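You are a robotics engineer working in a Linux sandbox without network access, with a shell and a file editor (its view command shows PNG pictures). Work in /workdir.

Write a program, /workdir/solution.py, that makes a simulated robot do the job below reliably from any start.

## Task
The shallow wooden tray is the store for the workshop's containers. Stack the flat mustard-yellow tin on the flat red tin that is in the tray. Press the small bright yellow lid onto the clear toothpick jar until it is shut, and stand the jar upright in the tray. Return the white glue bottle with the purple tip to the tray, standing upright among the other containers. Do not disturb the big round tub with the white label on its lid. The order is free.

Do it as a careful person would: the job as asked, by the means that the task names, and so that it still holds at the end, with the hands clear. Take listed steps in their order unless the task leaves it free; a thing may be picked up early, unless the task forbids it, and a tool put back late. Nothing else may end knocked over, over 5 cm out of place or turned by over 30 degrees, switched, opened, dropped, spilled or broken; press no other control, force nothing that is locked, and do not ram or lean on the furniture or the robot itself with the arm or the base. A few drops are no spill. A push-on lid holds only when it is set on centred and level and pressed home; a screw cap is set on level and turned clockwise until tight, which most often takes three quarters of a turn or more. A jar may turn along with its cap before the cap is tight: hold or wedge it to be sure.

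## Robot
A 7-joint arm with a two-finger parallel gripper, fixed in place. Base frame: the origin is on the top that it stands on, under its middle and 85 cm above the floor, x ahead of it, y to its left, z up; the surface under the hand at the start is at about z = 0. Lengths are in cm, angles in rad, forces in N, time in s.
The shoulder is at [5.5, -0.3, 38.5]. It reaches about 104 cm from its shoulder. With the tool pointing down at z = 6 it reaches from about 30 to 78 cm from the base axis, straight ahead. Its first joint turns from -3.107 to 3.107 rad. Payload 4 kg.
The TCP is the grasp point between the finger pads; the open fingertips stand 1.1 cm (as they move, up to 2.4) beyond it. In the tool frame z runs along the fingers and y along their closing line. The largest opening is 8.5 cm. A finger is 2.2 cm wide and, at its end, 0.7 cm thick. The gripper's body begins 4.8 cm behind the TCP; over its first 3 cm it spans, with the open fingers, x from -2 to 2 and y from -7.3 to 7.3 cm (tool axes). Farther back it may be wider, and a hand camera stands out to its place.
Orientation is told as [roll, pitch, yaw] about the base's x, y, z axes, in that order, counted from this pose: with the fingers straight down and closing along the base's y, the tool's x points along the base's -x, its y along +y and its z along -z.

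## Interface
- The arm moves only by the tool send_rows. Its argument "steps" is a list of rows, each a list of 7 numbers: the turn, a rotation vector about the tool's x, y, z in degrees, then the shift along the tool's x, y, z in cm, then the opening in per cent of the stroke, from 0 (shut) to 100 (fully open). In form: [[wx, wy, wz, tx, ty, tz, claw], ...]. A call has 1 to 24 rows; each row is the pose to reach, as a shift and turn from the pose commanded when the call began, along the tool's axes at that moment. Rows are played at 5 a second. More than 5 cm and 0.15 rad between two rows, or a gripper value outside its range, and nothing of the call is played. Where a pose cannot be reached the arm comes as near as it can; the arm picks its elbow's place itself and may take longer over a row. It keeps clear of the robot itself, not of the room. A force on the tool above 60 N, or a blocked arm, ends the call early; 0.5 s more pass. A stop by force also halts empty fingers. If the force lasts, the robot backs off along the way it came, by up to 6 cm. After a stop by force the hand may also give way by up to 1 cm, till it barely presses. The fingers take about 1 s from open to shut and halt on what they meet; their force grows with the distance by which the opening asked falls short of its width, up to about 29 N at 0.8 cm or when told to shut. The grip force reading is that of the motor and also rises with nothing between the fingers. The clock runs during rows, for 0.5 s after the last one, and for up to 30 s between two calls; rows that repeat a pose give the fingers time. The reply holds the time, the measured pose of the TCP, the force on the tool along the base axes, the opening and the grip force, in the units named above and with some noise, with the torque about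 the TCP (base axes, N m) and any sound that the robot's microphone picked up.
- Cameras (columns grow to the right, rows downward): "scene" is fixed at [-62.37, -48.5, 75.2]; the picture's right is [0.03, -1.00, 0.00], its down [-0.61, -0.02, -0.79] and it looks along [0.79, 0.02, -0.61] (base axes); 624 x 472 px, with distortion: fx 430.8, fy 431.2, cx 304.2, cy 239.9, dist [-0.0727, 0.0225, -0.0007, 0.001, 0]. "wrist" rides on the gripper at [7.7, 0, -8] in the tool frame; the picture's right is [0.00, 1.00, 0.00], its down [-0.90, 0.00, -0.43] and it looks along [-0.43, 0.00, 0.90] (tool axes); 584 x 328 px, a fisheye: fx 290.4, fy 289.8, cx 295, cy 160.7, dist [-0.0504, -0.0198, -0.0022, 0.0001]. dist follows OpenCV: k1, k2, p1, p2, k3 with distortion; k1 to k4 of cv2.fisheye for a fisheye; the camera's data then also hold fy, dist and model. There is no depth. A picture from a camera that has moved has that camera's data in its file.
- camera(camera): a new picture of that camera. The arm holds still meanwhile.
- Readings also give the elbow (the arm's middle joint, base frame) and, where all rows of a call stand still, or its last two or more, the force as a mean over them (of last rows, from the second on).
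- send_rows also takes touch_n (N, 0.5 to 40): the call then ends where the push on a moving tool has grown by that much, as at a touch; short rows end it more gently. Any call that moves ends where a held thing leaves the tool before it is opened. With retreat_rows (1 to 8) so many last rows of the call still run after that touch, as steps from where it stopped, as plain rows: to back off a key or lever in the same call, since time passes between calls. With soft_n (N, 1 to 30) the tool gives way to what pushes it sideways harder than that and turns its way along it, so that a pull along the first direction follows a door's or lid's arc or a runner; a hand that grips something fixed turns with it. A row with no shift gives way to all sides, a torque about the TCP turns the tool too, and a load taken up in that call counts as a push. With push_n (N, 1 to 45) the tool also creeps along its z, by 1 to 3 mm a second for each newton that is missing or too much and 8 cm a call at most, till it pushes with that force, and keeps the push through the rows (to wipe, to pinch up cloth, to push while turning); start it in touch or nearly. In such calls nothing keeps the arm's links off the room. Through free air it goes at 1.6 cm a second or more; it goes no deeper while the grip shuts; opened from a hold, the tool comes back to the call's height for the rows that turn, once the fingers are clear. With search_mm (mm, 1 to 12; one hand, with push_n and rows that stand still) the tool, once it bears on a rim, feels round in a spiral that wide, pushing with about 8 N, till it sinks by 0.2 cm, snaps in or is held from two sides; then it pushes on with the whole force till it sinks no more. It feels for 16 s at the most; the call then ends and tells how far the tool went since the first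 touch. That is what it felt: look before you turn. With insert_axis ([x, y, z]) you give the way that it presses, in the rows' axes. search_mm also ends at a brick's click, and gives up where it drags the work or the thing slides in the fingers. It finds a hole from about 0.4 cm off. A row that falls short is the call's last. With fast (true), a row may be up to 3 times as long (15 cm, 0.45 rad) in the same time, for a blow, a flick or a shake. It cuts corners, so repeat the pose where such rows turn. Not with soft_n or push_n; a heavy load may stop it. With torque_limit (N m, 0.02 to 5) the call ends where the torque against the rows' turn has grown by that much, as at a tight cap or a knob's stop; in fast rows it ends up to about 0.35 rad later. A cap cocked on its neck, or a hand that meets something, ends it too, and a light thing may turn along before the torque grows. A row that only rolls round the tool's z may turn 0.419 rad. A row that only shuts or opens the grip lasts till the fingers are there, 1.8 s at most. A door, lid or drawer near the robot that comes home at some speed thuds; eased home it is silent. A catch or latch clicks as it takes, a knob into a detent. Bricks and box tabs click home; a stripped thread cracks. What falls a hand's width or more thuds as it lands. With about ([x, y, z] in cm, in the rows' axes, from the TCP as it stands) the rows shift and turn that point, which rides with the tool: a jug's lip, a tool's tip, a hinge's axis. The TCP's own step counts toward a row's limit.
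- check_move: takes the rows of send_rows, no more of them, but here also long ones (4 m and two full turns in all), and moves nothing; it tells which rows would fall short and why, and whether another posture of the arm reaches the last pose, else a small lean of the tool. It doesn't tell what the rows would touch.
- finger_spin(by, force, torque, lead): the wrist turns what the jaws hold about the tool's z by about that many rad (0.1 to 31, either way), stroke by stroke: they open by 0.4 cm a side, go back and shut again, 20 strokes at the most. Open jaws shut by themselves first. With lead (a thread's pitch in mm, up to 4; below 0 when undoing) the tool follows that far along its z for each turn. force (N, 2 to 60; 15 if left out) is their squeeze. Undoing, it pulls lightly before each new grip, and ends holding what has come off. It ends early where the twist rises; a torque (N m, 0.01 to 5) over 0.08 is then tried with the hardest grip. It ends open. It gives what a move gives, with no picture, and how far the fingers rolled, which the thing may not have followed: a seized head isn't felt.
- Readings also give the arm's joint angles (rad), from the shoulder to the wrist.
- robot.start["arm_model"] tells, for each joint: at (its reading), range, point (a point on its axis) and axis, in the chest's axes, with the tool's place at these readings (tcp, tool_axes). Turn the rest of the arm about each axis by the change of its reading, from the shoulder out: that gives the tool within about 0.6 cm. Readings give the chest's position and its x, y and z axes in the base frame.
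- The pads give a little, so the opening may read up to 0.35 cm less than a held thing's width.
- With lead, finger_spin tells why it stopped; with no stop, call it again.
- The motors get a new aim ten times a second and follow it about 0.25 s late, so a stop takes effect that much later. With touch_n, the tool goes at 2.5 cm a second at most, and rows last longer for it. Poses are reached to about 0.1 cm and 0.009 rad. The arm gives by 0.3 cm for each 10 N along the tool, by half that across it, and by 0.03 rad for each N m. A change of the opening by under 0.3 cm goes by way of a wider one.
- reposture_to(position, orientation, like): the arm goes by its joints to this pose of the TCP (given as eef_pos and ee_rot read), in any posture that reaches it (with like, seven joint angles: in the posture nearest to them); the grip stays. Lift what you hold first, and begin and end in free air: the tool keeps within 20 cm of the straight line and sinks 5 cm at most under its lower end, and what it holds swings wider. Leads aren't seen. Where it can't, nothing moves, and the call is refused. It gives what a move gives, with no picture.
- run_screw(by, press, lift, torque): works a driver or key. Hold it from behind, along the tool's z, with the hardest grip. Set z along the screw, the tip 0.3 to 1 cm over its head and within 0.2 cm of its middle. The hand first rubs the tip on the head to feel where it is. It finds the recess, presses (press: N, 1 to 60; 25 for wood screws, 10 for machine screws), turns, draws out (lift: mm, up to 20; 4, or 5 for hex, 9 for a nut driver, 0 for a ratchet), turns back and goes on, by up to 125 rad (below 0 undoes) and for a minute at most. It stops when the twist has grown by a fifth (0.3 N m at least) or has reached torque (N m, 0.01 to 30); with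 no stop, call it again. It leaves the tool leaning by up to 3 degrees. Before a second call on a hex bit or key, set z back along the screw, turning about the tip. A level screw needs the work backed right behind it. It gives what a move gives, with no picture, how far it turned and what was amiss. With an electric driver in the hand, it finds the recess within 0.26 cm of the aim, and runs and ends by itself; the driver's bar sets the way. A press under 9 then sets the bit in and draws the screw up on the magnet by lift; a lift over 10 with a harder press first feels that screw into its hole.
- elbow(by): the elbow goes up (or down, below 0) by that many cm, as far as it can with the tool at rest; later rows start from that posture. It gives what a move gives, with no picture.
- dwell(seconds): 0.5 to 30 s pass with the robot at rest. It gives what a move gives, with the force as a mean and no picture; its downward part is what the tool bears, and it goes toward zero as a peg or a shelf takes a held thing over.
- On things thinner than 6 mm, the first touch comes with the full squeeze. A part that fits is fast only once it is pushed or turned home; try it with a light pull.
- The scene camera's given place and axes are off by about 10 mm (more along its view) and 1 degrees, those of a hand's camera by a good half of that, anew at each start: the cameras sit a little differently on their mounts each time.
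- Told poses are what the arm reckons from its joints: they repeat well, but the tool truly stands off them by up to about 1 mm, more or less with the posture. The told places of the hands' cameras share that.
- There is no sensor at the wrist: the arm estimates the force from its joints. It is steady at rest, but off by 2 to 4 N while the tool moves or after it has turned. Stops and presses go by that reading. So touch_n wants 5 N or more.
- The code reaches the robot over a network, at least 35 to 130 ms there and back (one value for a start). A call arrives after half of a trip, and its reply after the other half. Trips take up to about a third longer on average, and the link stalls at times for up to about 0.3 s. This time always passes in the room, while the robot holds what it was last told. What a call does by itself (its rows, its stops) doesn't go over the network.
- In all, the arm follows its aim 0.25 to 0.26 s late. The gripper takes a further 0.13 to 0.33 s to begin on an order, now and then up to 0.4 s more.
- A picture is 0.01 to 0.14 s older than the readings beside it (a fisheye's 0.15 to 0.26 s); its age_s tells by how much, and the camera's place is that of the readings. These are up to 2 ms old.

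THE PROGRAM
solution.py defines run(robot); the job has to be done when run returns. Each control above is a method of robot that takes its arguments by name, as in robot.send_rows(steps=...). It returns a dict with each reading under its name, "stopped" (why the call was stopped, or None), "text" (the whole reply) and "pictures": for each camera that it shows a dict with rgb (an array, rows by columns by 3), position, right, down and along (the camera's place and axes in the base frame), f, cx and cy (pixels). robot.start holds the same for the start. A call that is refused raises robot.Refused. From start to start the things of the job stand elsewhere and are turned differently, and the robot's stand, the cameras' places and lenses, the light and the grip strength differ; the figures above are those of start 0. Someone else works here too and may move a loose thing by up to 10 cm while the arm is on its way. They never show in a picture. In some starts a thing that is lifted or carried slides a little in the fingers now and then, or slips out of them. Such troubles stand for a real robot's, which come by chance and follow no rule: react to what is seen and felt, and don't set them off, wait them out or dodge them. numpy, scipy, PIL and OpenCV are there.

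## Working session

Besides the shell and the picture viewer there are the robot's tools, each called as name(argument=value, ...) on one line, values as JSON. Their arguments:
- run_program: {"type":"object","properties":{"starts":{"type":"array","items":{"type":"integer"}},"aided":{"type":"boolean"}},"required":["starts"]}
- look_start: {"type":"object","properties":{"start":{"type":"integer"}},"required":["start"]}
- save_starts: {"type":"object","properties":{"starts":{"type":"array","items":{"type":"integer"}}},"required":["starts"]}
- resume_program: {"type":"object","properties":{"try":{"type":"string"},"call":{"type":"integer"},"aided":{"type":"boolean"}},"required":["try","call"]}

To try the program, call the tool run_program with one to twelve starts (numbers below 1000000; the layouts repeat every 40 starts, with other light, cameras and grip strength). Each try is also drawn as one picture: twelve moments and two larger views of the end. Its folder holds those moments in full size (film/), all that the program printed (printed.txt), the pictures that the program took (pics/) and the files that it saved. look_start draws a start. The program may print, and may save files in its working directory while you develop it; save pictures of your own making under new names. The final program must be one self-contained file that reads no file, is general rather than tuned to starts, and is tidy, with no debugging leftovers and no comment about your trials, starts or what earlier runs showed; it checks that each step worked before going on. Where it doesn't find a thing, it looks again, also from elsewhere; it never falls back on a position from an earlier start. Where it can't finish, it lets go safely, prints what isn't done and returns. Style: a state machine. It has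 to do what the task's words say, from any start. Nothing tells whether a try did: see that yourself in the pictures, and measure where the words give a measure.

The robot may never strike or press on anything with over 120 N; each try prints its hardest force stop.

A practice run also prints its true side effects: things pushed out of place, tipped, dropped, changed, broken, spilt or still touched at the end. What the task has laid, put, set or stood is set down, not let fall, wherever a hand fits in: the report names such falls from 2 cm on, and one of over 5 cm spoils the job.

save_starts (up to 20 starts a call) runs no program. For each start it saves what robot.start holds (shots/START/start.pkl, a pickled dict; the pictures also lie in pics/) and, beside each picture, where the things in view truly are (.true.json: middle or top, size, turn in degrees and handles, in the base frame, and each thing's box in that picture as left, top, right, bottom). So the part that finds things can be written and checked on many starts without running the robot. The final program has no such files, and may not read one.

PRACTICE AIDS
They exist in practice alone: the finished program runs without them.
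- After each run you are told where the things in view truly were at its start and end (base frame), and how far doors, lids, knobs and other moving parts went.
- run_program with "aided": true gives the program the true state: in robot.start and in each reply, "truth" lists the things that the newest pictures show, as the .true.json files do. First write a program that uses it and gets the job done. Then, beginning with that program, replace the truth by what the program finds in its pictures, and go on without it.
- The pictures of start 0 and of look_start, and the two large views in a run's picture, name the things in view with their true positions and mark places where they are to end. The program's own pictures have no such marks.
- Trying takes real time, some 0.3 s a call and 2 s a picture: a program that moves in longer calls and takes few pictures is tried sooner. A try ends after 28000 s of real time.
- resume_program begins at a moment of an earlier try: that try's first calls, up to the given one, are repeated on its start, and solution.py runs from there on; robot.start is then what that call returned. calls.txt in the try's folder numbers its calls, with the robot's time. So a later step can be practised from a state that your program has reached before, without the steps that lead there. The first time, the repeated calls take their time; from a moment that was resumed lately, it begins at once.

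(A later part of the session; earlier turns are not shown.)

```bash
cd /workdir && cat src/p5_planning.py
```

```text
# ---------------------------------------------------------------------------
# Planning: grips, places to look from, and routes
# ---------------------------------------------------------------------------

ROLLS = np.radians(np.arange(-150, 151, 10))
LEANS = sorted(np.arange(-9, 17) / 10, key=lambda lean: abs(lean - 0.01))
CAMERA_PLACE, CAMERA_SLANT = np.array([7.7, 0.0, -8.0]), 0.445
CRUISE_HEIGHT = 23.0
ROCKING_TILT = 1.1  # the hand can turn an upturned flat thing this far; it is rocked onto its foot from there


class Setback(Exception):
    """A step did not go as planned; the text says what was seen or felt."""


def jaw_opening(width, play=2.2):
    """The opening with which the fingers pass a thing of this width."""
    return min(width + play, FULL_OPEN)


def in_tool(thing, pose):
    return Thing(thing.kind, pose.to_tool(thing.foot), pose.axes.T @ thing.axes)


def in_base(held, pose):
    return Thing(held.kind, pose.to_base(held.foot), pose.axes @ held.axes)


def resting_pose(held, spot, heading, tilt):
    """The tool pose at which the held thing rests on the spot: upright, on its side or upside down."""
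    lean = np.arctan2(held.axis[0], -held.axis[2])
    pose = Pose(spot, heading, lean - np.copysign(tilt, lean))
    thing = in_base(held, pose)
    return pose.shifted(spot - (at_height(thing.middle, thing.points[:, 2].min()) if tilt else thing.foot))


def roomiest(world, poses, openings, rise, skip, roll):
    """The pose with the best mix of room, spare reach (also 'rise' higher) and little turning; and its cost."""
    reach = np.array([min(world.margin(pose), world.margin(pose.shifted(rise * UP))) for pose in poses])
    poses, reach = [pose for pose, margin in zip(poses, reach) if margin > 0], reach[reach > 0]
    if not poses:
        return None, np.inf
    room = np.minimum(*[world.room(placed(poses, hand_points(opening)), skip) for opening in openings])
    awkward = np.array([0.05 * (abs(pose.roll - roll) + abs(pose.roll)) + pose.skew for pose in poses])
    cost = (np.interp(room, [0.15, 0.7, 1.5, 4.0], [3.0, 0.8, 0.3, 0.0]) + np.interp(reach, [0, 1.5], [0.2, 0.0])
            + awkward + np.where(room < 0.15, np.inf, 0.0))
    return (poses[np.argmin(cost)], cost.min()) if np.isfinite(cost.min()) else (None, np.inf)


def grip_pose(world, thing, handle, heading, lean):
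    """The pose that has the handle between the pads and the hand off the ground, or None."""
    pose = Pose(thing.along(handle.height), heading, lean)
    pose = pose.shifted((handle.bite - fingertip(handle.width)) * pose.axes[:, 2])
    rise = max(0.25 - hand_height(world, pose, handle.width), 0.0)
    return pose.shifted(rise * UP) if rise < 0.6 else None


def hand_height(world, pose, opening):
    """How far the hand's lowest point is over the ground."""
    return pose.to_base(hand_points(opening))[:, 2].min() - world.ground(pose.p)


def hover_rise(thing, pose, opening):
    """How far above a grip pose the fingers are clear of the thing's top."""
    return max(thing.points[:, 2].max() + 1.5 - pose.to_base(hand_points(opening))[:, 2].min(), 2.0)


@dataclass(frozen=True)
class Move:
    """Take a thing by this handle, and put it on the spot with this tilt. home: that is where it belongs."""
    kind: Kind
    handle: Handle
    opening: float
    spot: np.ndarray
    tilt: float
    home: bool
    grip: Pose = None


def shortfall(world, move, held):
    """How far the hand keeps the thing from reaching its spot; infinite where that is too far to let go."""
    short = max(0.2 - hand_height(world, resting_pose(held, move.spot, 0.0, move.tilt), move.handle.width), 0.0)
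    most = 0.05 if move.home or move.tilt == ROCKING_TILT else 1.2
    return short if short <= most and gap_to(held, hand_points(FULL_OPEN)) > 0.2 else np.inf


def plan_placing(world, move, held, roll):
    """The best tool pose for putting the held thing on its spot, and its cost."""
    short = shortfall(world, move, held)
    if np.isinf(short):
        return None, np.inf
    poses = [resting_pose(held, move.spot + short * UP, azimuth(move.spot) + r, move.tilt)
             for r in ROLLS if not move.tilt or abs(r) < 0.9]
    rise = hover_rise(in_base(held, poses[0]), poses[0], move.opening)
    skip = (LID, JAR) if move.home and move.kind is LID else (move.kind,)
    pose, cost = roomiest(world, poses, (move.handle.width, move.opening), rise, skip, roll)
    return pose, cost + short + 0.3 * abs(poses[0].lean)


def handles(thing):
    """Where the thing can be gripped, each with a cost: a lying thing is best held near its middle."""
    if thing.tilt < 0.6 or not thing.kind.waists:
        return [(thing.kind.handle, 0.0)]
    width = round(np.ptp(thing.shape(thing.kind.parts[-1]) @ level(bearing(thing.axis) + np.pi / 2)), 1)
    return [(Handle(height, width, 1.2), 0.12 * abs(height - thing.kind.waists[0])) for height in thing.kind.waists]


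def plan_move(world, thing, spots, roll, home=False, tilt=0.0):
    """The best way to put the thing on one of these spots, or None."""
    if np.sin(thing.tilt) < 0.2:
        fans = [azimuth(thing.middle) + ROLLS]
    else:
        fans = [bearing(thing.axis) + side + np.array([0.0]) for side in (0, np.pi)]
    best, best_cost = None, np.inf
    for (play, play_cost), (handle, handle_cost), lean, headings in product(((2.2, 0.0), (1.2, 1.5)), handles(thing), LEANS, fans):
        least = play_cost + handle_cost + 0.7 * abs(lean)
        if least >= best_cost:
            continue
        opening = jaw_opening(handle.width, play)
        poses = [pose for pose in (grip_pose(world, thing, handle, heading, lean) for heading in headings) if pose]
        moves = [Move(thing.kind, handle, opening, spot, tilt, home) for spot in spots]
        short = shortfall(world, moves[0], in_tool(thing, poses[0])) if poses and moves else np.inf
        if least + short >= best_cost:
            continue
        grip, grip_cost = roomiest(world, poses, (handle.width, opening), hover_rise(thing, poses[0], opening), (thing.kind,), roll)
        for order, move in enumerate(moves):
            move, cost = replace(move, grip=grip), least + grip_cost + 0.1 * order
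            if cost + short < best_cost:
                cost += plan_carrying(world, move, in_tool(thing, grip), grip.shifted(HEADROOM * UP), grip.roll, best_cost - cost)[1]
                if cost < best_cost:
                    best, best_cost = move, cost
    return best


def plan_standing(world, thing, spots, roll):
    """A move after which the thing stands upright on one of the spots, or None."""
    move = plan_move(world, thing, spots, roll) if thing.tilt < 2.5 else None
    if not move and thing.kind.flat and thing.tilt > ROCKING_TILT:
        move = plan_move(world, thing, spots, roll, tilt=ROCKING_TILT)
    return move


def plan_righting(world, thing, roll):
    """A move that stands the thing on a free spot; else one that lays it where such a move is possible."""
    spots = [spot for spot in world.free_spots(thing) if not thing.upright or apart(spot, thing.foot) > 4]
    move = plan_standing(world, thing, spots, roll)
    lying = round(thing.tilt / (np.pi / 2)) * np.pi / 2
    for spot in spots[:8]:
        first = lying and not move and plan_move(world, thing, [spot], roll, tilt=lying)
        if first:
            held = in_tool(thing, first.grip)
            laid = in_base(held, plan_placing(world, first, held, first.grip.roll)[0])
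            move = plan_standing(world, laid, spots, 0.0) and first
    return move


def view_pose(target, distance, heading, lean, aside=0.12):
    """The tool pose from which the wrist camera sees target, 'aside' rad above the picture's middle."""
    sight = np.array([-np.sin(CAMERA_SLANT - aside), 0.0, np.cos(CAMERA_SLANT - aside)])
    return Pose(target - tool_axes(heading, lean) @ (CAMERA_PLACE + distance * sight), heading, lean)


def plan_view_pose(world, target, distance, heading, opening, subject=None, slant=0.0):
    """A free pose with a clear sight of target, as near to the wished distance, heading and least slant as can be."""
    lowest = 2.5 if subject is None or world.knows(subject) else subject.height + 2.0
    choices = sorted(((abs(spin) + 1.5 * abs(lean) + 8 * max(slant - abs(lean - 0.3), 0) + 0.1 * extra, spin, lean, extra)
                      for spin in np.radians(np.arange(-180, 180, 20)) for lean in LEANS[:20] for extra in (0, 5, 11)))
    for sight_needed, (_, spin, lean, extra) in product((1.5, -np.inf), choices):
        pose = view_pose(target, distance + extra, heading + spin, lean)
        if world.margin(pose) > 0.5 and pose.skew < 0.35:
            points = pose.to_base(hand_points(opening))
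            sight = np.linspace(target, pose.to_base(CAMERA_PLACE), 12)[2:]
            if points[:, 2].min() > lowest and world.room(points) > 2.0 and world.room(sight, (subject,)) > sight_needed:
                return pose
    raise Setback("there is no free place to look from")


def plan_preview(world, target, final, held, width):
    """A pose near the final one, turned alike, from which target is seen past the held thing; or None."""
    for distance in np.arange(12.0, 26.0):
        pose = view_pose(target, distance, final.heading, final.lean, aside=0.25)
        points = pose.to_base(np.vstack([hand_points(width), held.points]))
        if pose.p[2] > final.p[2] + 1.2 and world.margin(pose) > 0 and world.room(points, (held.kind,)) > 1.2:
            return pose
    return None


def overhead(world, final, held, width):
    """The pose over the final one at which the load is still above its neighbours."""
    points = placed([final], np.vstack([hand_points(width), held.points]))
    return final.shifted(max(world.lift_needed(points, (held.kind,))[0], HEADROOM) * UP)


def course(start, roll, goal, bulge, step, staged):
    """Evenly spaced poses from start to goal, in a line that bows out by bulge. staged: roll with the hand upright."""
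    shift = goal.p - start.p
    stages = np.array([(roll, start.lean)] + ([(roll, 0), (goal.roll, 0)] if staged else []) + [(goal.roll, goal.lean)])
    run = np.append(0, np.cumsum(np.linalg.norm(np.diff(stages, axis=0), axis=1) + 1e-6))
    length = np.linalg.norm(shift[:2]) + 1.2 * np.linalg.norm(bulge)
    share = np.linspace(0, 1, int(max(length / step, run[-1] / 0.08)) + 2)
    places = start.p + np.outer(share, shift) + np.outer(np.sin(np.pi / 2 * np.minimum(1, 3 * np.minimum(share, 1 - share))), bulge)
    rolls, leans = (np.interp(share * run[-1], run, values) for values in stages.T)
    return [Pose(p, azimuth(p) + r, lean) for p, r, lean in zip(places, rolls, leans)]


def raised(world, poses, shape, step, cruise, skip):
    """The poses at heights that clear everything: at cruise height, or as low as can be without one."""
    points, z = placed(poses, shape), np.array([pose.p[2] for pose in poses])
    need = z + np.maximum(world.lift_needed(points, skip), HEADROOM - points[..., 2].min(-1))
    need = ndimage.maximum_filter1d(need, 3, mode="nearest")
    need[[0, -1]] = np.maximum(need, z)[[0, -1]]
    slope = step * np.abs(np.subtract.outer(np.arange(len(z)), np.arange(len(z))))
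    if cruise is not None:
        need = np.max([need, z, np.minimum(cruise, np.minimum(z[0] + 1.2 * slope[0], z[-1] + 1.2 * slope[-1]))], axis=0)
    return [replace(pose, p=at_height(pose.p, height)) for pose, height in zip(poses, np.max(need - slope, axis=1))]


def drop_risk(world, held, poses):
    """How much harm a slip could do along the way: it grows with the height, and near the worktop's edge."""
    points = placed(poses, held.points)
    return np.sum(1 + 1.2 * np.maximum(points[..., 2].min(1) - HEADROOM, 0) + 0.7 * world.off_worktop(points.mean(1)))


def plan_route(world, start, roll, goal, opening, held=None):
    """Poses from start to goal: well above everything with an empty hand, low and round things with a load; or None."""
    shape = np.vstack([hand_points(opening)] + ([held.points] if held else []))
    step, skip = (1.5, (held.kind,)) if held else (3.0, ())
    least_reach = min(world.margin(start), 0.0) - 0.3
    aside = level(bearing(goal.p - start.p) + np.pi / 2)
    bows = [size * aside for size in ((0, 5, -5, 9, -9, 13, -13, 20, -20) if apart(start.p, goal.p) > 12 else (0,))]
    detours = [size * level(angle) for size in (6, 14) for angle in np.arange(8) * np.pi / 4]
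    skewed = np.sin(min(max(abs(roll), abs(goal.roll)), np.pi / 2)) * max(abs(start.lean), abs(goal.lean)) > 0.25
    stagings = (False,) if held and in_base(held, start).tilt < 0.6 else (skewed, not skewed)

    for bulges, cruise, staged in product((bows, detours), (None,) if held else (CRUISE_HEIGHT, 0.0), stagings):
        routes = (raised(world, course(start, roll, goal, bulge, step, staged), shape, step, cruise, skip) for bulge in bulges)
        routes = (poses for poses in routes if min(world.margin(pose) for pose in poses[1:]) > least_reach)
        best = min(routes, key=lambda poses: drop_risk(world, held, poses), default=None) if held else next(routes, None)
        if best:
            corners = [start] + best + [goal]
            return [pose for a, b in zip(corners, corners[1:]) for pose in straight(a, b, 1.5 * step)]
    return None


def plan_carrying(world, move, held, start, roll, most_cost=np.inf):
    """As plan_placing, but None unless there is a route from start as well."""
    final, cost = plan_placing(world, move, held, roll)
    width = move.handle.width
    if cost < most_cost and plan_route(world, start, roll, overhead(world, final, held, width), width, held):
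        return final, cost
    return None, np.inf
```

```bash
cd /workdir && sed -n 1,270p src/p7_job.py
```

```text
# ---------------------------------------------------------------------------
# The job, as a state machine
# ---------------------------------------------------------------------------

class State(Enum):
    SURVEY = auto()    # find the tray and the things, and calibrate the wrist camera
    CHOOSE = auto()    # pick the next move
    APPROACH = auto()  # look closely, and bring the open fingers round the thing
    GRASP = auto()     # shut the fingers, see how the thing sits in them, and lift it
    CARRY = auto()     # take it to just over its place, watching it on the way
    SET_DOWN = auto()  # lower it till it touches, and let go
    ROCK = auto()      # finish turning a flat thing over, against the worktop
    PRESS = auto()     # press the lid home
    INSPECT = auto()   # see where and how the thing now stands
    RECOVER = auto()   # after a setback: free the hand safely
    REVIEW = auto()    # look over the tray and all that is near it
    LEAVE = auto()     # take the hand away
    DONE = auto()


STEPS = {TIN: "the mustard tin is not stacked on the red tin",
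         LID: "the lid is not shut on the jar",
         SHUT_JAR: "the shut jar does not stand in the tray",
         BOTTLE: "the glue bottle does not stand in the tray"}
BASES = {TIN: RED_TIN, LID: JAR}
MOST_TRIES, MOST_SURVEYS, MOST_SETBACKS = 14, 6, 40
GOOD_MATCH = 0.6
SQUEEZE = 1.2  # shutting this far past a thing's width gives the full grip
TOUCH = 6.0
PRESS_FORCES = (15.0, 22.0, 28.0)


class Job:
    def __init__(self, robot):
        self.world = World()
        self.arm = Arm(robot, self.world)
        self.things = self.world.things
        self.order = list(STEPS)
        self.tries = Counter()
        self.surveyed = False
        self.shaken = False    # something has fallen or been bumped since the last review
        self.reviewed = False  # nothing has been handled since the last review
        self.fallen = set()    # kinds that slipped and have not been set down since
        self.subject = None    # the kind of thing being worked on
        self.move = None
        self.held = None       # the thing in the fingers, in the tool frame
        self.held_seen = None  # the same, as the wrist camera makes it out from so close
        self.slid = 0.0        # how far it has slid since it was gripped
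        self.final = None      # the tool pose at which the held thing rests on its place

    def run(self):
        state = State.SURVEY
        while state is not State.DONE:
            try:
                state = getattr(self, state.name.lower())()
            except Setback as setback:
                print(f"{state.name.lower()}: {setback}")
                self.tries[Setback] += 1
                state = (State.DONE if state is State.LEAVE else
                         State.RECOVER if self.tries[Setback] < MOST_SETBACKS else State.LEAVE)
        for kind in self.pending():
            print(f"Not done: {STEPS[kind]}.")

    # -- What is done, and what belongs where --------------------------------

    def pending(self):
        return [kind for kind in self.order if not self.is_done(kind)]

    def is_done(self, kind):
        if kind is LID:
            return SHUT_JAR in self.things
        if not self.world.knows(kind) or kind in self.fallen or (self.held and self.held.kind is kind):
            return False
        thing = self.things[kind]
        if kind is TIN:
            top = self.destination(TIN, self.world)
            return thing.upright and top is not None and np.linalg.norm(thing.foot - top) < 0.8
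        return thing.upright and self.world.inside_tray(thing.foot) > 1.8 and abs(thing.foot[2] - TRAY_FLOOR) < 0.3

    def covered(self, kind):
        """Whether the thing that goes on top of this one hides it, wholly or in part."""
        return any(base is kind and top in self.things and apart(self.things[top].middle, self.things[kind].foot) < 1.8 * kind.radius
                   for top, base in BASES.items())

    def destination(self, kind, world):
        """Where the thing's foot belongs, or None."""
        if kind in BASES:
            base = world.things.get(BASES[kind])
            return base.along(base.kind.height) if base and base.upright else None
        return world.tray_spot(kind, [other for other in (SHUT_JAR, BOTTLE) if other is not kind and not self.is_done(other)])

    def plan_for(self, thing, world):
        """A move straight to the thing's place if that can be, else one that makes it handier; or None."""
        spot = self.destination(thing.kind, world)
        if spot is None:
            return None
        handy = thing.upright and not (thing.kind is LID and thing.foot[2] > 0.2)
        move = handy and plan_move(world, thing, [spot], self.arm.roll, home=True)
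        return move or plan_righting(world, thing, self.arm.roll)

    def plan_clearing(self, thing):
        """A move that takes a neighbour out of the thing's way, if that would help; or None."""
        world = self.world
        others = [other for other in sorted(self.things.values(), key=lambda other: apart(other.middle, thing.middle))
                  if other is not thing and other.kind in STEPS and world.knows(other.kind) and other.upright
                  and (apart(other.middle, thing.middle) < 16 or world.inside_tray(other.foot) > 0)]
        if others and self.plan_for(thing, world.without([other.kind for other in others])):
            return next(filter(None, (plan_righting(world, other, self.arm.roll) for other in others)), None)
        return None

    # -- Moving and looking --------------------------------------------------

    def route_to(self, goal):
        route = plan_route(self.world, self.arm.pose, self.arm.roll, goal, self.arm.width, self.held)
        if route is None:
            raise Setback("there is no clear route")
        return route

    def travel(self, goal):
        arm = self.arm
        if (arm.twisted or arm.stuck) and self.surveyed and not self.held:
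            arm.rise(max(30.0 - arm.pose.p[2], 0.5))
            hub = at_height(self.things[TRAY].foot, 36.0)
            arm.untwist(Pose(hub, azimuth(hub)))
        arm.follow(self.route_to(goal))
        if np.linalg.norm(arm.pose.p - goal.p) > 0.4:
            arm.slide(goal)

    def look_at(self, target, distance, heading, subject=None, slant=0.0):
        self.travel(plan_view_pose(self.world, target, distance, heading, self.arm.width, subject, slant))
        return self.arm.look()

    def supports(self, kind):
        """The heights on which a thing may stand, each with a test of whether it is over that support."""
        world = self.world
        yield TRAY_FLOOR, lambda thing: world.inside_tray(thing.foot) > 0
        if kind not in (TUB, RED_TIN):
            yield 0.0, lambda thing: world.inside_tray(thing.foot) < -TRAY_WALL
        base = self.things.get(BASES.get(kind))
        if base:
            yield base.along(base.kind.height)[2], lambda thing: apart(thing.foot, base.foot) < base.kind.radius

    def recognise(self, kind, views, near=None):
        """The thing as these views show it, or None. With near, it may lie anyhow about that place."""
        known = self.things.get(kind)
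        place = known.mark if near is None and known else near
        if place is not None:
            views = [view.past(self.world.in_front(view, kind, place)) for view in views]
        matches = [refit(known, sliding(known), views)] if self.world.knows(kind) else []
        if best_of(matches)[1] < 0.8:
            matches += [find_standing(kind, views, height, over) for height, over in self.supports(kind)]
        if best_of(matches)[1] < 0.75 and near is not None and kind in STEPS:
            thing, match = find_fallen(kind, views, near)
            matches += [(self.settled(thing), match - 0.1)] if thing else []
        thing, match = best_of(matches)
        return thing if match > GOOD_MATCH else None

    def settled(self, thing):
        """The thing brought to rest on its support, and level where a picture cannot tell its small tilt."""
        if thing.tilt < (0.8 if thing.kind is LID else 0.12):
            thing = thing.stood(thing.middle - thing.kind.height / 2 * UP)
        elif thing.tilt > 2.75:
            thing = Thing(thing.kind, thing.middle + thing.kind.height / 2 * UP, FINGERS_DOWN)
        gaps = [thing.points[:, 2].min() - height for height, over in self.supports(thing.kind) if over(thing)]
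        return replace(thing, foot=thing.foot - next((gap for gap in gaps if abs(gap) < 0.8), 0.0) * UP)

    def notice_changes(self, view):
        """Follow loose things that this view shows to stand elsewhere than they did; returns whether any do."""
        changed = False
        for kind, thing in list(self.things.items()):
            if kind.handle and kind is not self.subject and thing.upright and view.shows(view.project(thing.mark), 15)[0]:
                seen = self.recognise(kind, [view])
                if seen and 0.6 + 0.03 * np.linalg.norm(thing.mark - view.origin) < apart(seen.foot, thing.foot) < 14:
                    print(f"The {kind.name} stands {apart(seen.foot, thing.foot):.0f} cm from where it was.")
                    self.world.note(seen)
                    changed = True
        return changed

    def examine(self, kind, place):
        """Look closely from two sides or more for the thing near this place, and note it if it is there."""
        roll = np.clip(self.arm.roll, -1.2, 1.2)
        views = [self.look_at(place, 24, azimuth(place) + roll, kind)]
        for turned, slant in ((1.1, 0.0), (2.4, 0.7), (0.4, 0.7)):
            views.append(self.look_at(place, 20, azimuth(place) + roll - np.copysign(turned, roll), kind, slant))
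            thing = self.recognise(kind, views[-3:], place)
            if thing:
                self.world.note(thing)
                self.notice_changes(views[0])
                return True
        return False

    def search(self, kind):
        """Look for the thing from high over its last place and over the worktop, and examine what may be it."""
        self.world.unsure.add(kind)
        tray, known = self.things[TRAY], self.things.get(kind)
        places = [tray.to_base([u, v, 0]) for u, v in ((0, 0), (0, 26), (0, -26), (12, 0), (-12, 0))]
        examined = []
        for place in ([at_height(known.middle, 0)] if known else []) + places:
            view = self.look_at(place, 42, self.arm.pose.heading)
            for spot in self.sightings(kind, view):
                if all(apart(spot, other) > 4 for other in examined):
                    examined.append(spot)
                    if self.examine(kind, spot):
                        return True
        return False

    def sightings(self, kind, view):
        """Places where the view shows something of the thing's colour."""
        thing, match = best_of(find_standing(kind, [view], height, over) for height, over in self.supports(kind))
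        spots = [thing.mark] if match > 0.4 else []
        if kind in STEPS:
            spots += [place for part in kind.clues for _, place in list(glimpses(view, part))[:2]]
        return [spot for spot in spots if self.world.off_worktop(spot[None])[0] < 18 and apart(spot, UP) > BASE_RADIUS + 3]

    def watch_load(self, view):
        """Follow the held thing if the view shows it to have slid in the fingers; returns whether it has."""
        arm, view = self.arm, view.whole()
        before = in_base(self.held_seen, arm.pose)
        if not arm.holding:
            raise Setback(f"the {before.kind.name} has left the fingers")
        thing, match = refit(before, np.c_[arm.pose.axes.T[::2], np.zeros((2, 3))], [view], 0.4)
        if match > 0.42 and np.linalg.norm(thing.foot - before.foot) < 0.3:
            return False
        thing, match = find_slid(before, self.move.handle, arm.pose, view)
        if match < 0.4 and self.move.home:
            raise Setback(f"the {before.kind.name} is not seen in the fingers as it was")
        if match < 0.4:
            return False
        seen, held = in_tool(thing, arm.pose), self.held
        shift = np.linalg.norm(seen.middle - self.held_seen.middle)
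        print(f"The {held.kind.name} has slid by {shift:.1f} cm in the fingers.")
        self.held = Thing(held.kind, held.foot + seen.foot - self.held_seen.foot, seen.axes @ self.held_seen.axes.T @ held.axes)
        self.held_seen, self.slid = seen, self.slid + max(shift, 0.2)
        return True

    def let_go(self, thing):
        self.world.note(thing)
        self.held = None
        self.arm.grip(self.move.opening)
        self.arm.rise(hover_rise(thing, self.arm.pose, self.move.opening))

    # -- States --------------------------------------------------------------

    def survey(self):
        arm, world = self.arm, self.world
        self.tries[State.SURVEY] += 1
        tray, match = best_of(find_standing(TRAY, [view]) for view in (arm.look_from_afar(), arm.look()))
        if match < 0.25:
            arm.slide(replace(arm.pose.shifted(3 * UP), heading=arm.pose.heading - 0.8 * np.sign(arm.roll)))
            raise Setback("the tray is not in sight")

        side = np.sign(arm.roll)
        centre = tray.along(TRAY.height)
        self.travel(Pose(at_height(centre, max(arm.pose.p[2], 30.0)), azimuth(centre) + np.clip(arm.roll, -2.6, 2.6)))
        views = [self.look_at(centre, 42, azimuth(centre) + side * roll) for roll in (1.5, 0.0, -1.5)]
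        tray, _ = find_standing(TRAY, views, allowed=lambda thing: apart(thing.foot, centre) < 12)
        if tray is None:
            raise Setback("the tray is not seen from above")
        (tray,), _ = fit([tray], [TURNING], views, (2.0, 1.0, 0.5, 0.25), arm.mount)
        world.note(tray)
        map_worktop(world, views)
        for kind in (TUB, RED_TIN, TIN, LID, JAR, BOTTLE):
            thing = self.recognise(kind, views) or next(filter(None, (self.recognise(kind, [view]) for view in views)), None)
            if thing:
                world.note(thing)
        for kind in (BOTTLE, TUB, RED_TIN, TIN, LID, JAR):
            if not world.knows(kind):
                self.search(kind)
```

```bash
cd /workdir && sed -n 271,520p src/p7_job.py; cat src/dev.py
```

```text
        if not world.knows(TUB) or not world.knows(RED_TIN):
            raise Setback("the containers in the tray are not seen")

        red = self.things[RED_TIN].mark
        views += [self.look_at(red, 22, azimuth(red) + side * roll) for roll in (-1.4, 0.0, 1.4)]
        things = [self.things[kind] for kind in (TRAY, RED_TIN, TUB, TIN, LID) if world.knows(kind)]
        for thing in fit(things, [sliding(thing) for thing in things], views, (0.8, 0.4, 0.2, 0.12), arm.mount)[0]:
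            world.note(thing)
        map_litter(world, views)
        self.surveyed = True
        return State.CHOOSE

    def choose(self):
        if self.shaken:
            return State.REVIEW
        for kind in self.pending():
            if self.tries[kind] >= MOST_TRIES or (kind is SHUT_JAR and kind not in self.things):
                continue
            self.tries[kind] += 1
            missing = [needed for needed in (kind, BASES.get(kind)) if needed and not self.world.knows(needed)]
            if missing:
                self.tries[kind] += 2
                self.subject = missing[0]
                return State.INSPECT
            self.move = self.plan_for(self.things[kind], self.world) or self.plan_clearing(self.things[kind])
            if self.move:
                self.subject, self.reviewed = self.move.kind, False
                self.order.sort(key=lambda other: other is not kind)
                return State.APPROACH
            print(f"choose: no way is found to move the {kind.name}")
        return State.LEAVE if self.reviewed else State.REVIEW

    def approach(self):
        arm, move = self.arm, self.move
        believed = self.things[move.kind]
        arm.grip(move.opening)

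        def check(view, allowance):
            if not believed.upright:
                return move.grip
            thing = self.recognise(move.kind, [view])
            if thing is None:
                self.world.unsure.add(move.kind)
                raise Setback(f"the {move.kind.name} is not seen where it was")
            self.world.note(thing)
            shift = thing.along(move.handle.height) - believed.along(move.handle.height)
            if np.linalg.norm(shift) > allowance:
                raise Setback(f"the {move.kind.name} is {np.linalg.norm(shift):.1f} cm from where it was")
            return move.grip.shifted(shift)

        view = self.look_at(believed.mark, 24, move.grip.heading, move.kind)
        if self.notice_changes(view):
            return State.CHOOSE
        grip = check(view, 1.5)
        rise = hover_rise(believed, move.grip, move.opening)
        steep = view_pose(self.things[move.kind].mark, 14, grip.heading, grip.lean, aside=0.25)
        if (move.home and move.kind is LID and self.world.margin(steep) > 0
                and self.world.room(steep.to_base(hand_points(move.opening))) > 1):
            self.travel(steep)
            grip = check(arm.look(), 1.8)
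            self.travel(grip.shifted(rise * UP))
            if self.recognise(LID, [arm.look()]) is None:
                raise Setback("the lid is not seen where it was")
        else:
            self.travel(grip.shifted(rise * UP))
            grip = check(arm.look(), 1.8)
        arm.slide(grip.shifted(rise * UP))
        if arm.slide(grip, step=0.5, touch=TOUCH + 2):
            self.shaken = True
            raise Setback(f"the fingers met something on the way down to the {move.kind.name}")
        return State.GRASP

    def grasp(self):
        arm, move = self.arm, self.move
        thing = seen = self.things[move.kind]
        if thing.upright:
            seen, match = refit(thing, FLOATING, [arm.look().whole()], 0.6)
            if match < 0.4 or abs(arm.pose.to_tool(seen.along(move.handle.height))[1]) > 0.7:
                raise Setback(f"the {move.kind.name} is not between the fingers")
        arm.grip(move.handle.width - SQUEEZE)
        if abs(arm.width - move.handle.width) > 0.6:
            raise Setback(f"the fingers shut to {arm.width} cm on the {move.kind.name}")
        if thing.upright:
            arm.wait(0.5)
            before, (seen, _) = seen, refit(seen, FLOATING, [arm.look().whole()], 0.7)
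            closing = arm.pose.axes[:, 1]
            thing = replace(thing, foot=thing.foot + closing * (closing @ (seen.foot - before.foot)))
        self.held, self.held_seen = in_tool(thing, arm.pose), in_tool(seen, arm.pose)
        self.slid, self.tries[State.CARRY] = 0.0, 0
        arm.slide(arm.pose.shifted(HEADROOM * UP), step=0.5)
        return State.CARRY

    def carry(self):
        arm, world, move = self.arm, self.world, self.move
        self.tries[State.CARRY] += 1
        self.final, _ = plan_placing(world, move, self.held, arm.roll)
        if self.final is None or self.tries[State.CARRY] > 8:
            raise Setback(f"no way is found to set the {move.kind.name} down")
        base = self.things.get(BASES.get(move.kind)) if move.home else None
        preview = base and plan_preview(world, base.along(0.7 * base.kind.height), self.final, self.held, arm.width)
        goal = preview or overhead(world, self.final, self.held, arm.width)

        route = self.route_to(goal)
        for leg in np.array_split(route, 1 + len(route) // 13):
            arm.follow(list(leg))
            view = arm.look()
            if self.watch_load(view):
                if move.home and (move.kind is LID or (self.slid > 1.0 and apart(arm.pose.p, goal.p) > 10)):
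                    raise Setback(f"the {move.kind.name} needs a fresh grip")
                return State.CARRY

        carried = in_base(self.held, arm.pose)
        view = view.past([carried.shape(part) for part in carried.kind.parts])
        if base:
            seen = self.recognise(base.kind, [view])
            if seen is None:
                world.unsure.add(base.kind)
                raise Setback(f"the {base.kind.name} is not seen where it was")
            world.note(seen)
            self.move = replace(move, spot=self.destination(move.kind, world))
            if apart(seen.foot, base.foot) > 1.0:
                return State.CARRY
            self.final = self.final.shifted(self.move.spot - move.spot)
            self.travel(overhead(world, self.final, self.held, arm.width))
        elif self.notice_changes(view) and world.floor_gap(move.spot[None], move.kind)[0] < 1.0:
            raise Setback(f"the place for the {move.kind.name} is no longer free")
        return State.PRESS if base and move.kind is LID else State.SET_DOWN

    def set_down(self):
        arm, move, final = self.arm, self.move, self.final
        spare = max(hand_height(self.world, final, arm.width) - 0.2, 0.0)
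        near, lowest = final.shifted(1.0 * UP), final.shifted(-min(spare, 1.0 if move.home else 7.0) * UP)
        touched = arm.follow(straight(arm.pose, near, 0.5) + straight(near, lowest, 0.2), TOUCH)
        if arm.pose.p[2] > final.p[2] + 0.6:
            self.watch_load(arm.look())
            if in_base(self.held, arm.pose).points[:, 2].min() > move.spot[2] + (0.6 if move.home else 1.5):
                self.world.litter = np.vstack([self.world.litter, move.spot])
                self.shaken = True
                raise Setback(f"the {move.kind.name} met something on the way down")
        if move.home and not touched:
            raise Setback(f"the {move.kind.name} did not touch down at the expected height")
        self.fallen.discard(move.kind)
        if move.tilt == ROCKING_TILT:
            return State.ROCK
        thing = in_base(self.held, arm.pose)
        self.let_go(thing if move.tilt else thing.stood(at_height(thing.foot, move.spot[2])))
        return State.INSPECT

    def rock(self):
        """Bear on the tilted thing's low edge and draw the fingers round it, so that it turns upright between the pads."""
        start, thing = self.arm.pose, in_base(self.held, self.arm.pose)
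        edge, pinch = min(thing.points, key=lambda point: point[2]), thing.along(self.move.handle.height)
        hinge = (thing.tilt - 0.3) * unit(np.cross(thing.axis, UP))
        poses = []
        for share in np.linspace(0, 1, 12):
            pose = replace(start, lean=start.lean * (1 - share / 4))
            place = edge + turn(share * hinge) @ (pinch - edge) - 0.25 * UP
            poses.append(pose.shifted(place - pose.to_base(start.to_tool(pinch))))
        self.arm.follow(poses, touch=PRESS_FORCES[-1])
        self.let_go(thing.stood(at_height(place, self.move.spot[2])))
        return State.INSPECT

    def press(self):
        arm, jar, rim = self.arm, self.things[JAR], self.final

        def entered():
            return arm.pose.p[2] < rim.p[2] - 0.45

        arm.sounds = ""
        arm.slide(rim.shifted(0.5 * UP), step=0.5)
        if not arm.slide(rim.shifted(-1.3 * UP), step=0.08, touch=TOUCH - 1):
            raise Setback("the lid met no jar")
        if not entered():
            arm.feel_in()
        if not entered():
            arm.slide(rim.shifted(HEADROOM * UP), step=0.5)
            raise Setback("the lid does not go onto the jar")
        for force in PRESS_FORCES:
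            if "snap" not in arm.sounds:
                arm.slide(arm.pose.shifted(-1.3 * UP), step=0.1, touch=force)
        foot = at_height(in_base(self.held, arm.pose).foot, jar.foot[2])
        del self.things[JAR], self.things[LID]
        self.subject = SHUT_JAR
        self.let_go(Thing(SHUT_JAR, foot))
        return State.INSPECT

    def inspect(self):
        kind, world = self.subject, self.world
        if (world.knows(kind) and self.examine(kind, self.things[kind].mark)) or self.search(kind):
            return State.CHOOSE
        print(f"inspect: the {kind.name} is not found")
        if kind is SHUT_JAR and self.search(JAR):
            print("The jar is open.")
            self.things[LID] = replace(self.things.pop(SHUT_JAR), kind=LID)
            world.unsure.add(LID)
        return State.CHOOSE

    def recover(self):
        arm, world = self.arm, self.world
        if not self.surveyed:
            return State.SURVEY if self.tries[State.SURVEY] < MOST_SURVEYS else State.LEAVE
        if self.held and arm.holding:
            carried = in_base(self.held, arm.pose)
            for tilt, spot in product((0.0, np.pi / 2, np.pi), world.spot_under(carried) + world.free_spots(carried)[:8]):
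                self.move, self.tries[State.CARRY] = replace(self.move, spot=spot, tilt=tilt, home=False), 0
                if plan_carrying(world, self.move, self.held, arm.pose, arm.roll)[0]:
                    return State.CARRY
            return State.LEAVE
        if self.held:
            lost = in_base(self.held, arm.pose)
            world.note(lost.stood(at_height(lost.foot, world.ground(lost.foot))))
            world.unsure.add(lost.kind)
            self.fallen.add(lost.kind)
            self.held, self.shaken = None, True
        if self.move:
            arm.grip(max(arm.width, self.move.opening))
        arm.rise(float(np.clip(CRUISE_HEIGHT - arm.pose.p[2], 0.5, 12)))
        return State.INSPECT if self.subject else State.CHOOSE

    def review(self):
        self.shaken, self.reviewed = False, True
        centre, side = self.things[TRAY].along(TRAY.height), np.copysign(1.0, self.arm.roll)
        views = [self.look_at(centre, 32, azimuth(centre) + side * roll) for roll in (1.2, 0.0, -1.2)]
        for kind in (BOTTLE, SHUT_JAR, JAR, LID, TIN, RED_TIN):
            if not self.world.knows(kind) or self.covered(kind):
                continue
            mark = self.things[kind].mark
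            showing = [view for view in views if view.shows(view.project(mark), 15)[0]]
            thing = showing and self.recognise(kind, showing)
            if showing and not (thing and np.linalg.norm(thing.mark - mark) < 0.6) and not self.examine(kind, mark):
                self.world.unsure.add(kind)
        return State.CHOOSE

    def leave(self):
        arm = self.arm
        if self.held and arm.holding:
            arm.slide(arm.pose.shifted(-max(hand_height(self.world, arm.pose, arm.width) - 0.3, 0) * UP), step=0.3, touch=TOUCH)
            self.fallen.add(self.held.kind)
            self.let_go(in_base(self.held, arm.pose))
        arm.rise(max(30.0 - arm.pose.p[2], 0.5))
        return State.DONE


def run(robot):
    Job(robot).run()


# ---- development harness (not part of the final program) ----
import pickle as _pk, builtins as _b, time as _time
_LOG=open('log.txt','w'); _SHOTS=[]; _TRUTH={}; _CUR={}; _OLD={}
np.set_printoptions(precision=2,suppress=True,linewidth=220)
_NAMES={'parts tray':TRAY,'wood filler tub':TUB,'stain tin':RED_TIN,'wax tin':TIN,'toothpick jar':JAR,'toothpick jar lid':LID,'glue bottle':BOTTLE}
def log(*a): _b.print(*a,file=_LOG,flush=True)
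def print(*a): log('!!',*a); _b.print(*a)
def _truth(r):
    for t in r.get('truth',[]):
        if 'centre' in t and t['name'] in _NAMES: _TRUTH[_NAMES[t['name']]]=t
class _Robot:
    def __init__(s,r): s.r=r; s.start=r.start; s.Refused=r.Refused; s.n=0; s.last=r.start; _truth(r.start)
    def send_rows(s,**k):
        r=s.last=s.r.send_rows(**k); s.n+=1
        log(f"   #{s.n} t{r['clock']:.0f} n{len(k['steps'])} tch{k.get('touch_n') or k.get('search_mm') and 'SEARCH'} p{np.array(r['eef_pos'])} l{pose_of(r).lean:.2f} r{pose_of(r).roll:.2f} F{r['ft_force']} w{r['gripper_width']} f{r['finger_force']:.0f} q{np.array(r['joint angles'])}",r.get('heard') or '',(r['stopped'] or '')[:90]); return r
    def elbow(s,**k):
        e=s.last['elbow']; r=s.last=s.r.elbow(**k); s.n+=1
        log(f"   #{s.n} t{r['clock']:.0f} ELBOW {k['by']:.1f} {np.array(e)}->{np.array(r['elbow'])} p{np.array(r['eef_pos'])} q{np.array(r['joint angles'])}",r['stopped'] or ''); return r
    def reposture_to(s,**k):
        r=s.last=s.r.reposture_to(**k); s.n+=1
        log(f"** #{s.n} t{r['clock']:.0f} REPOSTURE p{np.array(r['eef_pos'])} q{np.array(r['joint angles'])}",r['stopped'] or ''); return r
    def dwell(s,**k): s.n+=1; s.last=s.r.dwell(**k); return s.last
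    def camera(s,**k):
        r=s.r.camera(**k); s.n+=1; _truth(r); j=_CUR['job']
        t=_TRUTH.get(JAR if j.subject is SHUT_JAR else j.subject)
        log(f"   #{s.n} pic{len(_SHOTS)}",*( [t['centre'],'tilt',t['tilt']] if t else []))
        if t:
            c=pose_of(s.last).to_tool(np.array(t['centre']))
            if _CUR['state']=='grasp': _CUR['ref']=c
            elif j.held and 'ref' in _CUR and np.linalg.norm(c-_CUR['ref'])>0.2: log('** true slide',j.held.kind.name,c-_CUR['ref'],'tilt',t['tilt'])
        for kk,tt in _TRUTH.items():
            o=_OLD.get(kk); _OLD[kk]=tt
            if o and kk is not j.subject and not(j.subject is SHUT_JAR and kk in(JAR,LID)) and np.linalg.norm(np.subtract(o['centre'],tt['centre']))>0.25: log('** moved',kk.name,o['centre'],tt['centre'],tt['tilt'])
        _SHOTS.append(dict(state=_CUR['state'],subject=j.subject and j.subject.name,camera=k['camera'],picture=r['pictures'][k['camera']],truth=r.get('truth'),reading={a:s.last[a] for a in('eef_pos','ee_rot','gripper_width','joint angles')},mount=j.arm.mount.copy(),
            unsure=[a.name for a in j.world.unsure],world=(j.world.walls,j.world.worktop,j.world.litter) if len(_SHOTS)%10==0 else None,things={a.name:(b.foot,b.axes) for a,b in j.things.items()},held=j.held and (j.held.kind.name,j.held.foot,j.held.axes,j.held_seen and (j.held_seen.foot,j.held_seen.axes)))); return r
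def _wrap(name):
    f=getattr(Job,name)
    def g(self):
        _CUR['state']=name; log(name.upper(),self.subject and self.subject.name)
        r=f(self)
        if name=='choose' and r is State.APPROACH: m=self.move; log(f'  move {m.kind.name} h{m.handle.height} w{m.handle.width} o{m.opening:.1f} l{m.grip.lean:.1f} r{m.grip.roll:.2f} -> {m.spot} tilt{m.tilt:.1f} home{m.home}')
        if name in('survey','inspect','approach','carry'):
            o=[]
            for k,t in self.things.items():
                if name=='survey' or k is self.subject and name!='carry' or name=='carry' and k is BASES.get(self.subject):
                    T=_TRUTH.get(JAR if k is SHUT_JAR else k)
                    o.append(f"{k.name} {t.foot} tilt{t.tilt:.2f}"+(f" err{(t.along(3.5) if k is SHUT_JAR else t.middle)[:2]-T['centre'][:2]}" if T else ''))
            log('  =',*o)
            if name=='survey': log('  mount',np.degrees(self.arm.mount[:3]),self.arm.mount[3:])
        return r
    setattr(Job,name,g)
for _s in State:
    if _s is not State.DONE: _wrap(_s.name.lower())
_rec=Job.recognise
def _recognise(self,kind,views,near=None):
    t=_rec(self,kind,views,near)
    if t is None or kind is self.subject or kind is BASES.get(self.subject): log('      rec',kind.name,len(views),None if t is None else (t.foot,round(float(t.tilt),2),round(float(refit(t,STANDING,views,0.2)[1]),2)))
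    return t
Job.recognise=_recognise
def _setup(j,robot): pass
def run(robot):
    j=_CUR['job']=Job(_Robot(robot)); _setup(j,robot)
    try: j.run()
    finally:
        _pk.dump(_SHOTS,open('shots.pkl','wb')); log('END',[k.name for k in j.pending()],round(_time.process_time()),'s cpu',round(j.arm.reading['clock']),'s')
```

```bash
cd /workdir && cat st.sh lg.sh ov.py; ls runs | tail -8; grep -n "#19[0-9]\|#20[0-9]\|rec \|!!\|\*\* " runs/025_start129/log.txt | sed -n '/#19[0-9]/,$p' | cut -c1-200 | head -60
```

```text
#!/bin/bash
# st.sh rundir : condensed story
awk '/^   #/{n=$1; if($2~/^pic/) p=$0; next} /^(  move|!!|\*\*|  = |END)/{print n, $0}' /workdir/runs/$1/log.txt | sed 's/  */ /g; s/stopped in row [0-9]*: the held thing left.*/LEFT/' | cut -c1-${2:-130}
#!/bin/bash
# lg.sh rundir from to
awk -v a=$2 -v b=$3 '/^   #/{n=substr($1,2)+0} n>=a && n<=b' /workdir/runs/$1/log.txt | sed 's/ q\[[^]]*\]//; s/ tchNone//; s/stopped in row \([0-9]*\): the force on the tool changed.*/touch r\1/; s/array//; s/  */ /g' | cut -c1-150
"""overlay tool: python ov.py rundir idx... (draws believed things and held thing)"""
import sys,pickle
from lib import *
np.set_printoptions(precision=2,suppress=True,linewidth=200)
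KINDS={k.name:k for k in (TRAY,TUB,RED_TIN,TIN,LID,JAR,SHUT_JAR,BOTTLE)}
NAMES={'parts tray':TRAY,'wood filler tub':TUB,'stain tin':RED_TIN,'wax tin':TIN,'toothpick jar':JAR,'toothpick jar lid':LID,'glue bottle':BOTTLE}
def load(run): return pickle.load(open(run+'/shots.pkl','rb'))
def view_of(s,mount=None):
    if s['camera']=='scene': return View(s['picture'],np.zeros(6))
    a=Arm.__new__(Arm); a.reading=s['reading']; a.mount=s['mount'].copy() if mount is None else mount
    return a.wrist_view(s['picture'])
def things_of(s):
    T={KINDS[n]:Thing(KINDS[n],*v) for n,v in s['things'].items()}
    if s['held']: h=s['held']; T[KINDS[h[0]]]=in_base(Thing(KINDS[h[0]],h[1],h[2]),pose_of(s['reading']))
    return T
def truth_of(s): return {NAMES[t['name']]:t for t in s['truth'] or [] if 'centre' in t and t['name'] in NAMES}
def draw(v,things,scale=1.0,label='',gain=1.2,edges=False):
    im=cv2.resize(np.uint8(np.clip(v.rgb[:,:,::-1]*255*gain,0,255)),None,fx=scale,fy=scale,interpolation=cv2.INTER_CUBIC)
    for c in cv2.findContours(v.blocked,cv2.RETR_LIST,cv2.CHAIN_APPROX_NONE)[0]: cv2.polylines(im,[np.int32(c*scale)],True,(255,100,0),1)
    for t in things:
        if not v.shows(v.project(t.mark),-60)[0] and t.kind is not TRAY and np.linalg.norm(t.mark-v.origin)>20: continue
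        for p in t.kind.parts:
            for q in v.silhouette(t.shape(p)): cv2.circle(im,tuple(np.int32(np.round((q+.5)*scale-.5))),1,(0,255,0) if p.colour else (255,255,0),-1)
            if edges and p.colour:
                for q in find_edges(v,t,p,0.4).pixels: cv2.circle(im,tuple(np.int32(np.round((q+.5)*scale-.5))),1,(0,0,255),-1)
    cv2.putText(im,label,(5,18),0,0.6,(0,0,255),2); return im
def save(ims,cols=3):
    H=max(i.shape[0] for i in ims); W=max(i.shape[1] for i in ims)
    ims=[np.pad(i,((0,H-i.shape[0]),(0,W-i.shape[1]),(0,0))) for i in ims]
    while len(ims)%cols: ims.append(ims[0]*0)
    cv2.imwrite('/workdir/v/sheet.png',np.vstack([np.hstack(ims[i:i+cols]) for i in range(0,len(ims),cols)]))
if __name__=='__main__':
    S=load(sys.argv[1]); idx=list(map(int,sys.argv[2:])); sc=1.5 if len(idx)<=4 else 1.0
    save([draw(view_of(S[i]),things_of(S[i]).values(),sc,f"{i} {S[i]['state']} {S[i]['subject']}") for i in idx],2 if len(idx)<=4 else 3)
024_start126
024_start127
025_start123
025_start125
025_start128
025_start129
025_start130
025_start131
279:   #190 pic63 [14.3, -67.0, 8.8] tilt 0
280:   #191 t326 n12 tchNone p[ 14.61 -66.82  28.95] l0.00 r-1.20 F[-3.2, -2.0, -0.6] w5.15 f0 q[-1.32  1.03  0.48  0.57 -0.41  1.58 -1.06]  
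281:   #192 t328 n3 tchNone p[ 14.51 -66.86  29.03] l0.00 r-1.20 F[-1.3, -0.8, -0.5] w5.15 f0 q[-1.33  1.03  0.48  0.57 -0.41  1.59 -1.06]  
282:   #193 pic64 [14.3, -67.0, 8.8] tilt 0
283:   #194 t332 n18 tchNone p[ 14.44 -65.55  25.18] l-0.00 r-0.11 F[-0.1, 0.1, -2.4] w5.15 f0 q[-1.34  1.    0.33  0.76 -0.28  1.42  0.02]  
284:   #195 pic65 [14.3, -67.0, 8.8] tilt 0
285:      rec bottle 2 (array([ 14.38, -66.91,  -0.  ]), 0.0, 0.97)
286:      rec shut jar 1 None
290:   #196 t335 n11 tchNone p[  6.71 -47.49  26.34] l-0.00 r-0.14 F[0.4, -2.3, -1.1] w5.15 f0 q[-1.31  0.55  0.39  1.64 -0.24  1.01  0.07]  
291:   #197 pic66 [14.3, -67.0, 8.8] tilt 0
292:   #198 t337 n6 tchNone p[  7.11 -47.44  26.33] l-0.00 r-0.00 F[0.1, -0.2, -0.5] w5.15 f0 q[-1.32  0.54  0.35  1.64 -0.21  1.    0.19]  
293:   #199 pic67 [14.3, -67.0, 8.8] tilt 0
294:   #200 t342 n19 tchNone p[  9.41 -45.78  26.29] l-0.00 r1.15 F[-0.7, 1.3, -0.3] w5.15 f0 q[-1.46  0.5   0.05  1.69 -0.03  0.95  1.17]  
295:   #201 pic68 [14.3, -67.0, 8.8] tilt 0
296:      rec bottle 1 (array([ 14.53, -67.12,   0.  ]), 0.0, 0.98)
300:   #202 t344 n3 tchNone p[  9.41 -45.78  26.3 ] l-0.00 r1.15 F[-0.7, 0.8, 0.1] w5.15 f0 q[-1.46  0.5   0.05  1.69 -0.03  0.95  1.17]  
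301:   #203 t348 n19 tchNone p[ 14.38 -66.82  28.98] l-0.00 r0.00 F[0.3, 1.8, -1.0] w5.15 f0 q[-1.37  1.03  0.3   0.56 -0.26  1.57  0.09]  
302:   #204 pic69 [14.3, -67.0, 8.8] tilt 0
303:!! The mustard tin stands 3 cm from where it was.
308:   #205 t350 n3 tchNone p[ 14.38 -66.81  28.99] l-0.00 r0.00 F[0.0, 1.4, -0.5] w5.15 f0 q[-1.37  1.03  0.3   0.56 -0.26  1.57  0.09]  
309:   #206 t351 n5 tchNone p[ 14.41 -66.87  29.03] l-0.00 r0.00 F[0.0, -0.2, -0.3] w5.15 f0 q[-1.37  1.03  0.3   0.56 -0.26  1.58  0.09]  
310:   #207 pic70 [14.3, -67.0, 8.8] tilt 0
311:      rec mustard tin 1 None
312:      rec bottle 1 (array([ 14.4 , -66.92,   0.  ]), 0.0, 0.99)
313:   #208 t353 n6 tchNone p[ 14.34 -66.94  21.23] l-0.00 r0.00 F[0.5, -0.2, -0.7] w5.12 f0 q[-1.36  1.07  0.3   0.73 -0.27  1.37  0.11]  
314:   #209 pic71 [14.3, -67.0, 8.8] tilt 0
315:      rec bottle 1 (array([ 14.32, -66.91,   0.  ]), 0.0, 0.98)
339:      rec bottle 2 (array([  8.87, -48.98,   0.4 ]), 0.0, 0.95)
340:!! The mustard tin stands 3 cm from where it was.
354:      rec bottle 3 (array([  8.88, -48.95,   0.4 ]), 0.0, 0.88)
```

```bash
cd /workdir && sed -n '296,312p;335,360p' runs/025_start129/log.txt | cut -c1-170; python ov.py runs/025_start129 68 69 70 71
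```

```text
      rec bottle 1 (array([ 14.53, -67.12,   0.  ]), 0.0, 0.98)
CHOOSE bottle
  move bottle h14.1 w2.9 o5.1 l0.0 r0.00 -> [  8.77 -48.84   0.4 ] tilt0.0 homeTrue
APPROACH bottle
   #202 t344 n3 tchNone p[  9.41 -45.78  26.3 ] l-0.00 r1.15 F[-0.7, 0.8, 0.1] w5.15 f0 q[-1.46  0.5   0.05  1.69 -0.03  0.95  1.17]  
   #203 t348 n19 tchNone p[ 14.38 -66.82  28.98] l-0.00 r0.00 F[0.3, 1.8, -1.0] w5.15 f0 q[-1.37  1.03  0.3   0.56 -0.26  1.57  0.09]  
   #204 pic69 [14.3, -67.0, 8.8] tilt 0
!! The mustard tin stands 3 cm from where it was.
  = bottle [ 14.38 -66.91  -0.  ] tilt0.00 err[0.08 0.09]
CHOOSE bottle
  move bottle h14.1 w2.9 o5.1 l0.0 r0.00 -> [  8.77 -48.84   0.4 ] tilt0.0 homeTrue
APPROACH bottle
   #205 t350 n3 tchNone p[ 14.38 -66.81  28.99] l-0.00 r0.00 F[0.0, 1.4, -0.5] w5.15 f0 q[-1.37  1.03  0.3   0.56 -0.26  1.57  0.09]  
   #206 t351 n5 tchNone p[ 14.41 -66.87  29.03] l-0.00 r0.00 F[0.0, -0.2, -0.3] w5.15 f0 q[-1.37  1.03  0.3   0.56 -0.26  1.58  0.09]  
   #207 pic70 [14.3, -67.0, 8.8] tilt 0
      rec mustard tin 1 None
      rec bottle 1 (array([ 14.4 , -66.92,   0.  ]), 0.0, 0.99)
   #224 t377 n6 tchNone p[  8.73 -48.93  29.43] l0.00 r0.18 F[-1.1, -0.3, -0.1] w5.15 f0 q[-1.32  0.53  0.3   1.54 -0.17  1.1   0.33]  
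   #225 pic76 [8.8, -49.0, 9.1] tilt 0
   #226 t381 n19 tchNone p[  9.76 -48.17  25.61] l-0.00 r-0.95 F[-2.3, -4.2, 1.4] w5.15 f0 q[-1.13  0.6   0.57  1.62 -0.37  1.02 -0.62]  
   #227 pic77 [8.8, -49.0, 9.1] tilt 0
      rec bottle 2 (array([  8.87, -48.98,   0.4 ]), 0.0, 0.95)
!! The mustard tin stands 3 cm from where it was.
  = bottle [  8.87 -48.98   0.4 ] tilt0.00 err[0.07 0.02]
CHOOSE bottle
REVIEW bottle
   #228 t384 n10 tchNone p[  1.44 -47.34  36.82] l0.00 r-1.08 F[-2.6, -4.5, 2.1] w5.15 f0 q[-1.22  0.48  0.72  1.45 -0.32  1.32 -0.79]  
   #229 pic78 [8.8, -49.0, 9.1] tilt 0
   #230 t387 n12 tchNone p[  7.8  -39.08  31.57] l0.19 r-0.44 F[-1.7, -1.4, 0.2] w5.15 f0 q[-0.98  0.2   0.56  2.   -0.04  0.8  -0.42]  
   #231 t390 n7 tchNone p[ 10.11 -36.03  29.78] l0.50 r-0.45 F[-0.8, -2.6, 0.3] w5.15 f0 q[-0.48  0.07  0.76  2.36  0.67  0.42 -1.25]  
   #232 pic79 [8.8, -49.0, 9.1] tilt 0
   #233 t393 n12 tchNone p[ 10.55 -38.29  28.64] l0.00 r-0.08 F[-0.7, -1.9, 0.5] w5.15 f0 q[-1.14  0.33  0.4   1.9  -0.15  0.94  0.09]  
   #234 t396 n12 tchNone p[ 11.01 -40.77  27.41] l0.00 r0.87 F[0.0, 1.6, 0.5] w5.15 f0 q[-1.32  0.39  0.18  1.83 -0.09  0.92  0.96]  
   #235 t399 n12 tchNone p[ 11.45 -43.14  26.02] l-0.02 r1.80 F[0.8, 1.2, 0.7] w5.15 f0 q[-1.46  0.46 -0.03  1.78  0.04  0.9   1.76]  
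   #236 t400 n4 tchNone p[ 11.53 -43.29  26.  ] l-0.10 r1.79 F[0.5, 1.4, 0.3] w5.15 f0 q[-1.37  0.45  0.01  1.79  0.12  0.89  1.65]  
   #237 pic80 [8.8, -49.0, 9.1] tilt 0
      rec bottle 3 (array([  8.88, -48.95,   0.4 ]), 0.0, 0.88)
CHOOSE bottle
LEAVE bottle
   #238 t402 n5 tchNone p[ 11.53 -43.3   30.03] l-0.10 r1.79 F[0.5, 0.4, 0.1] w5.15 f0 q[-1.38  0.4   0.    1.73  0.11  1.    1.67]  
END [] 18 s cpu 402 s
```

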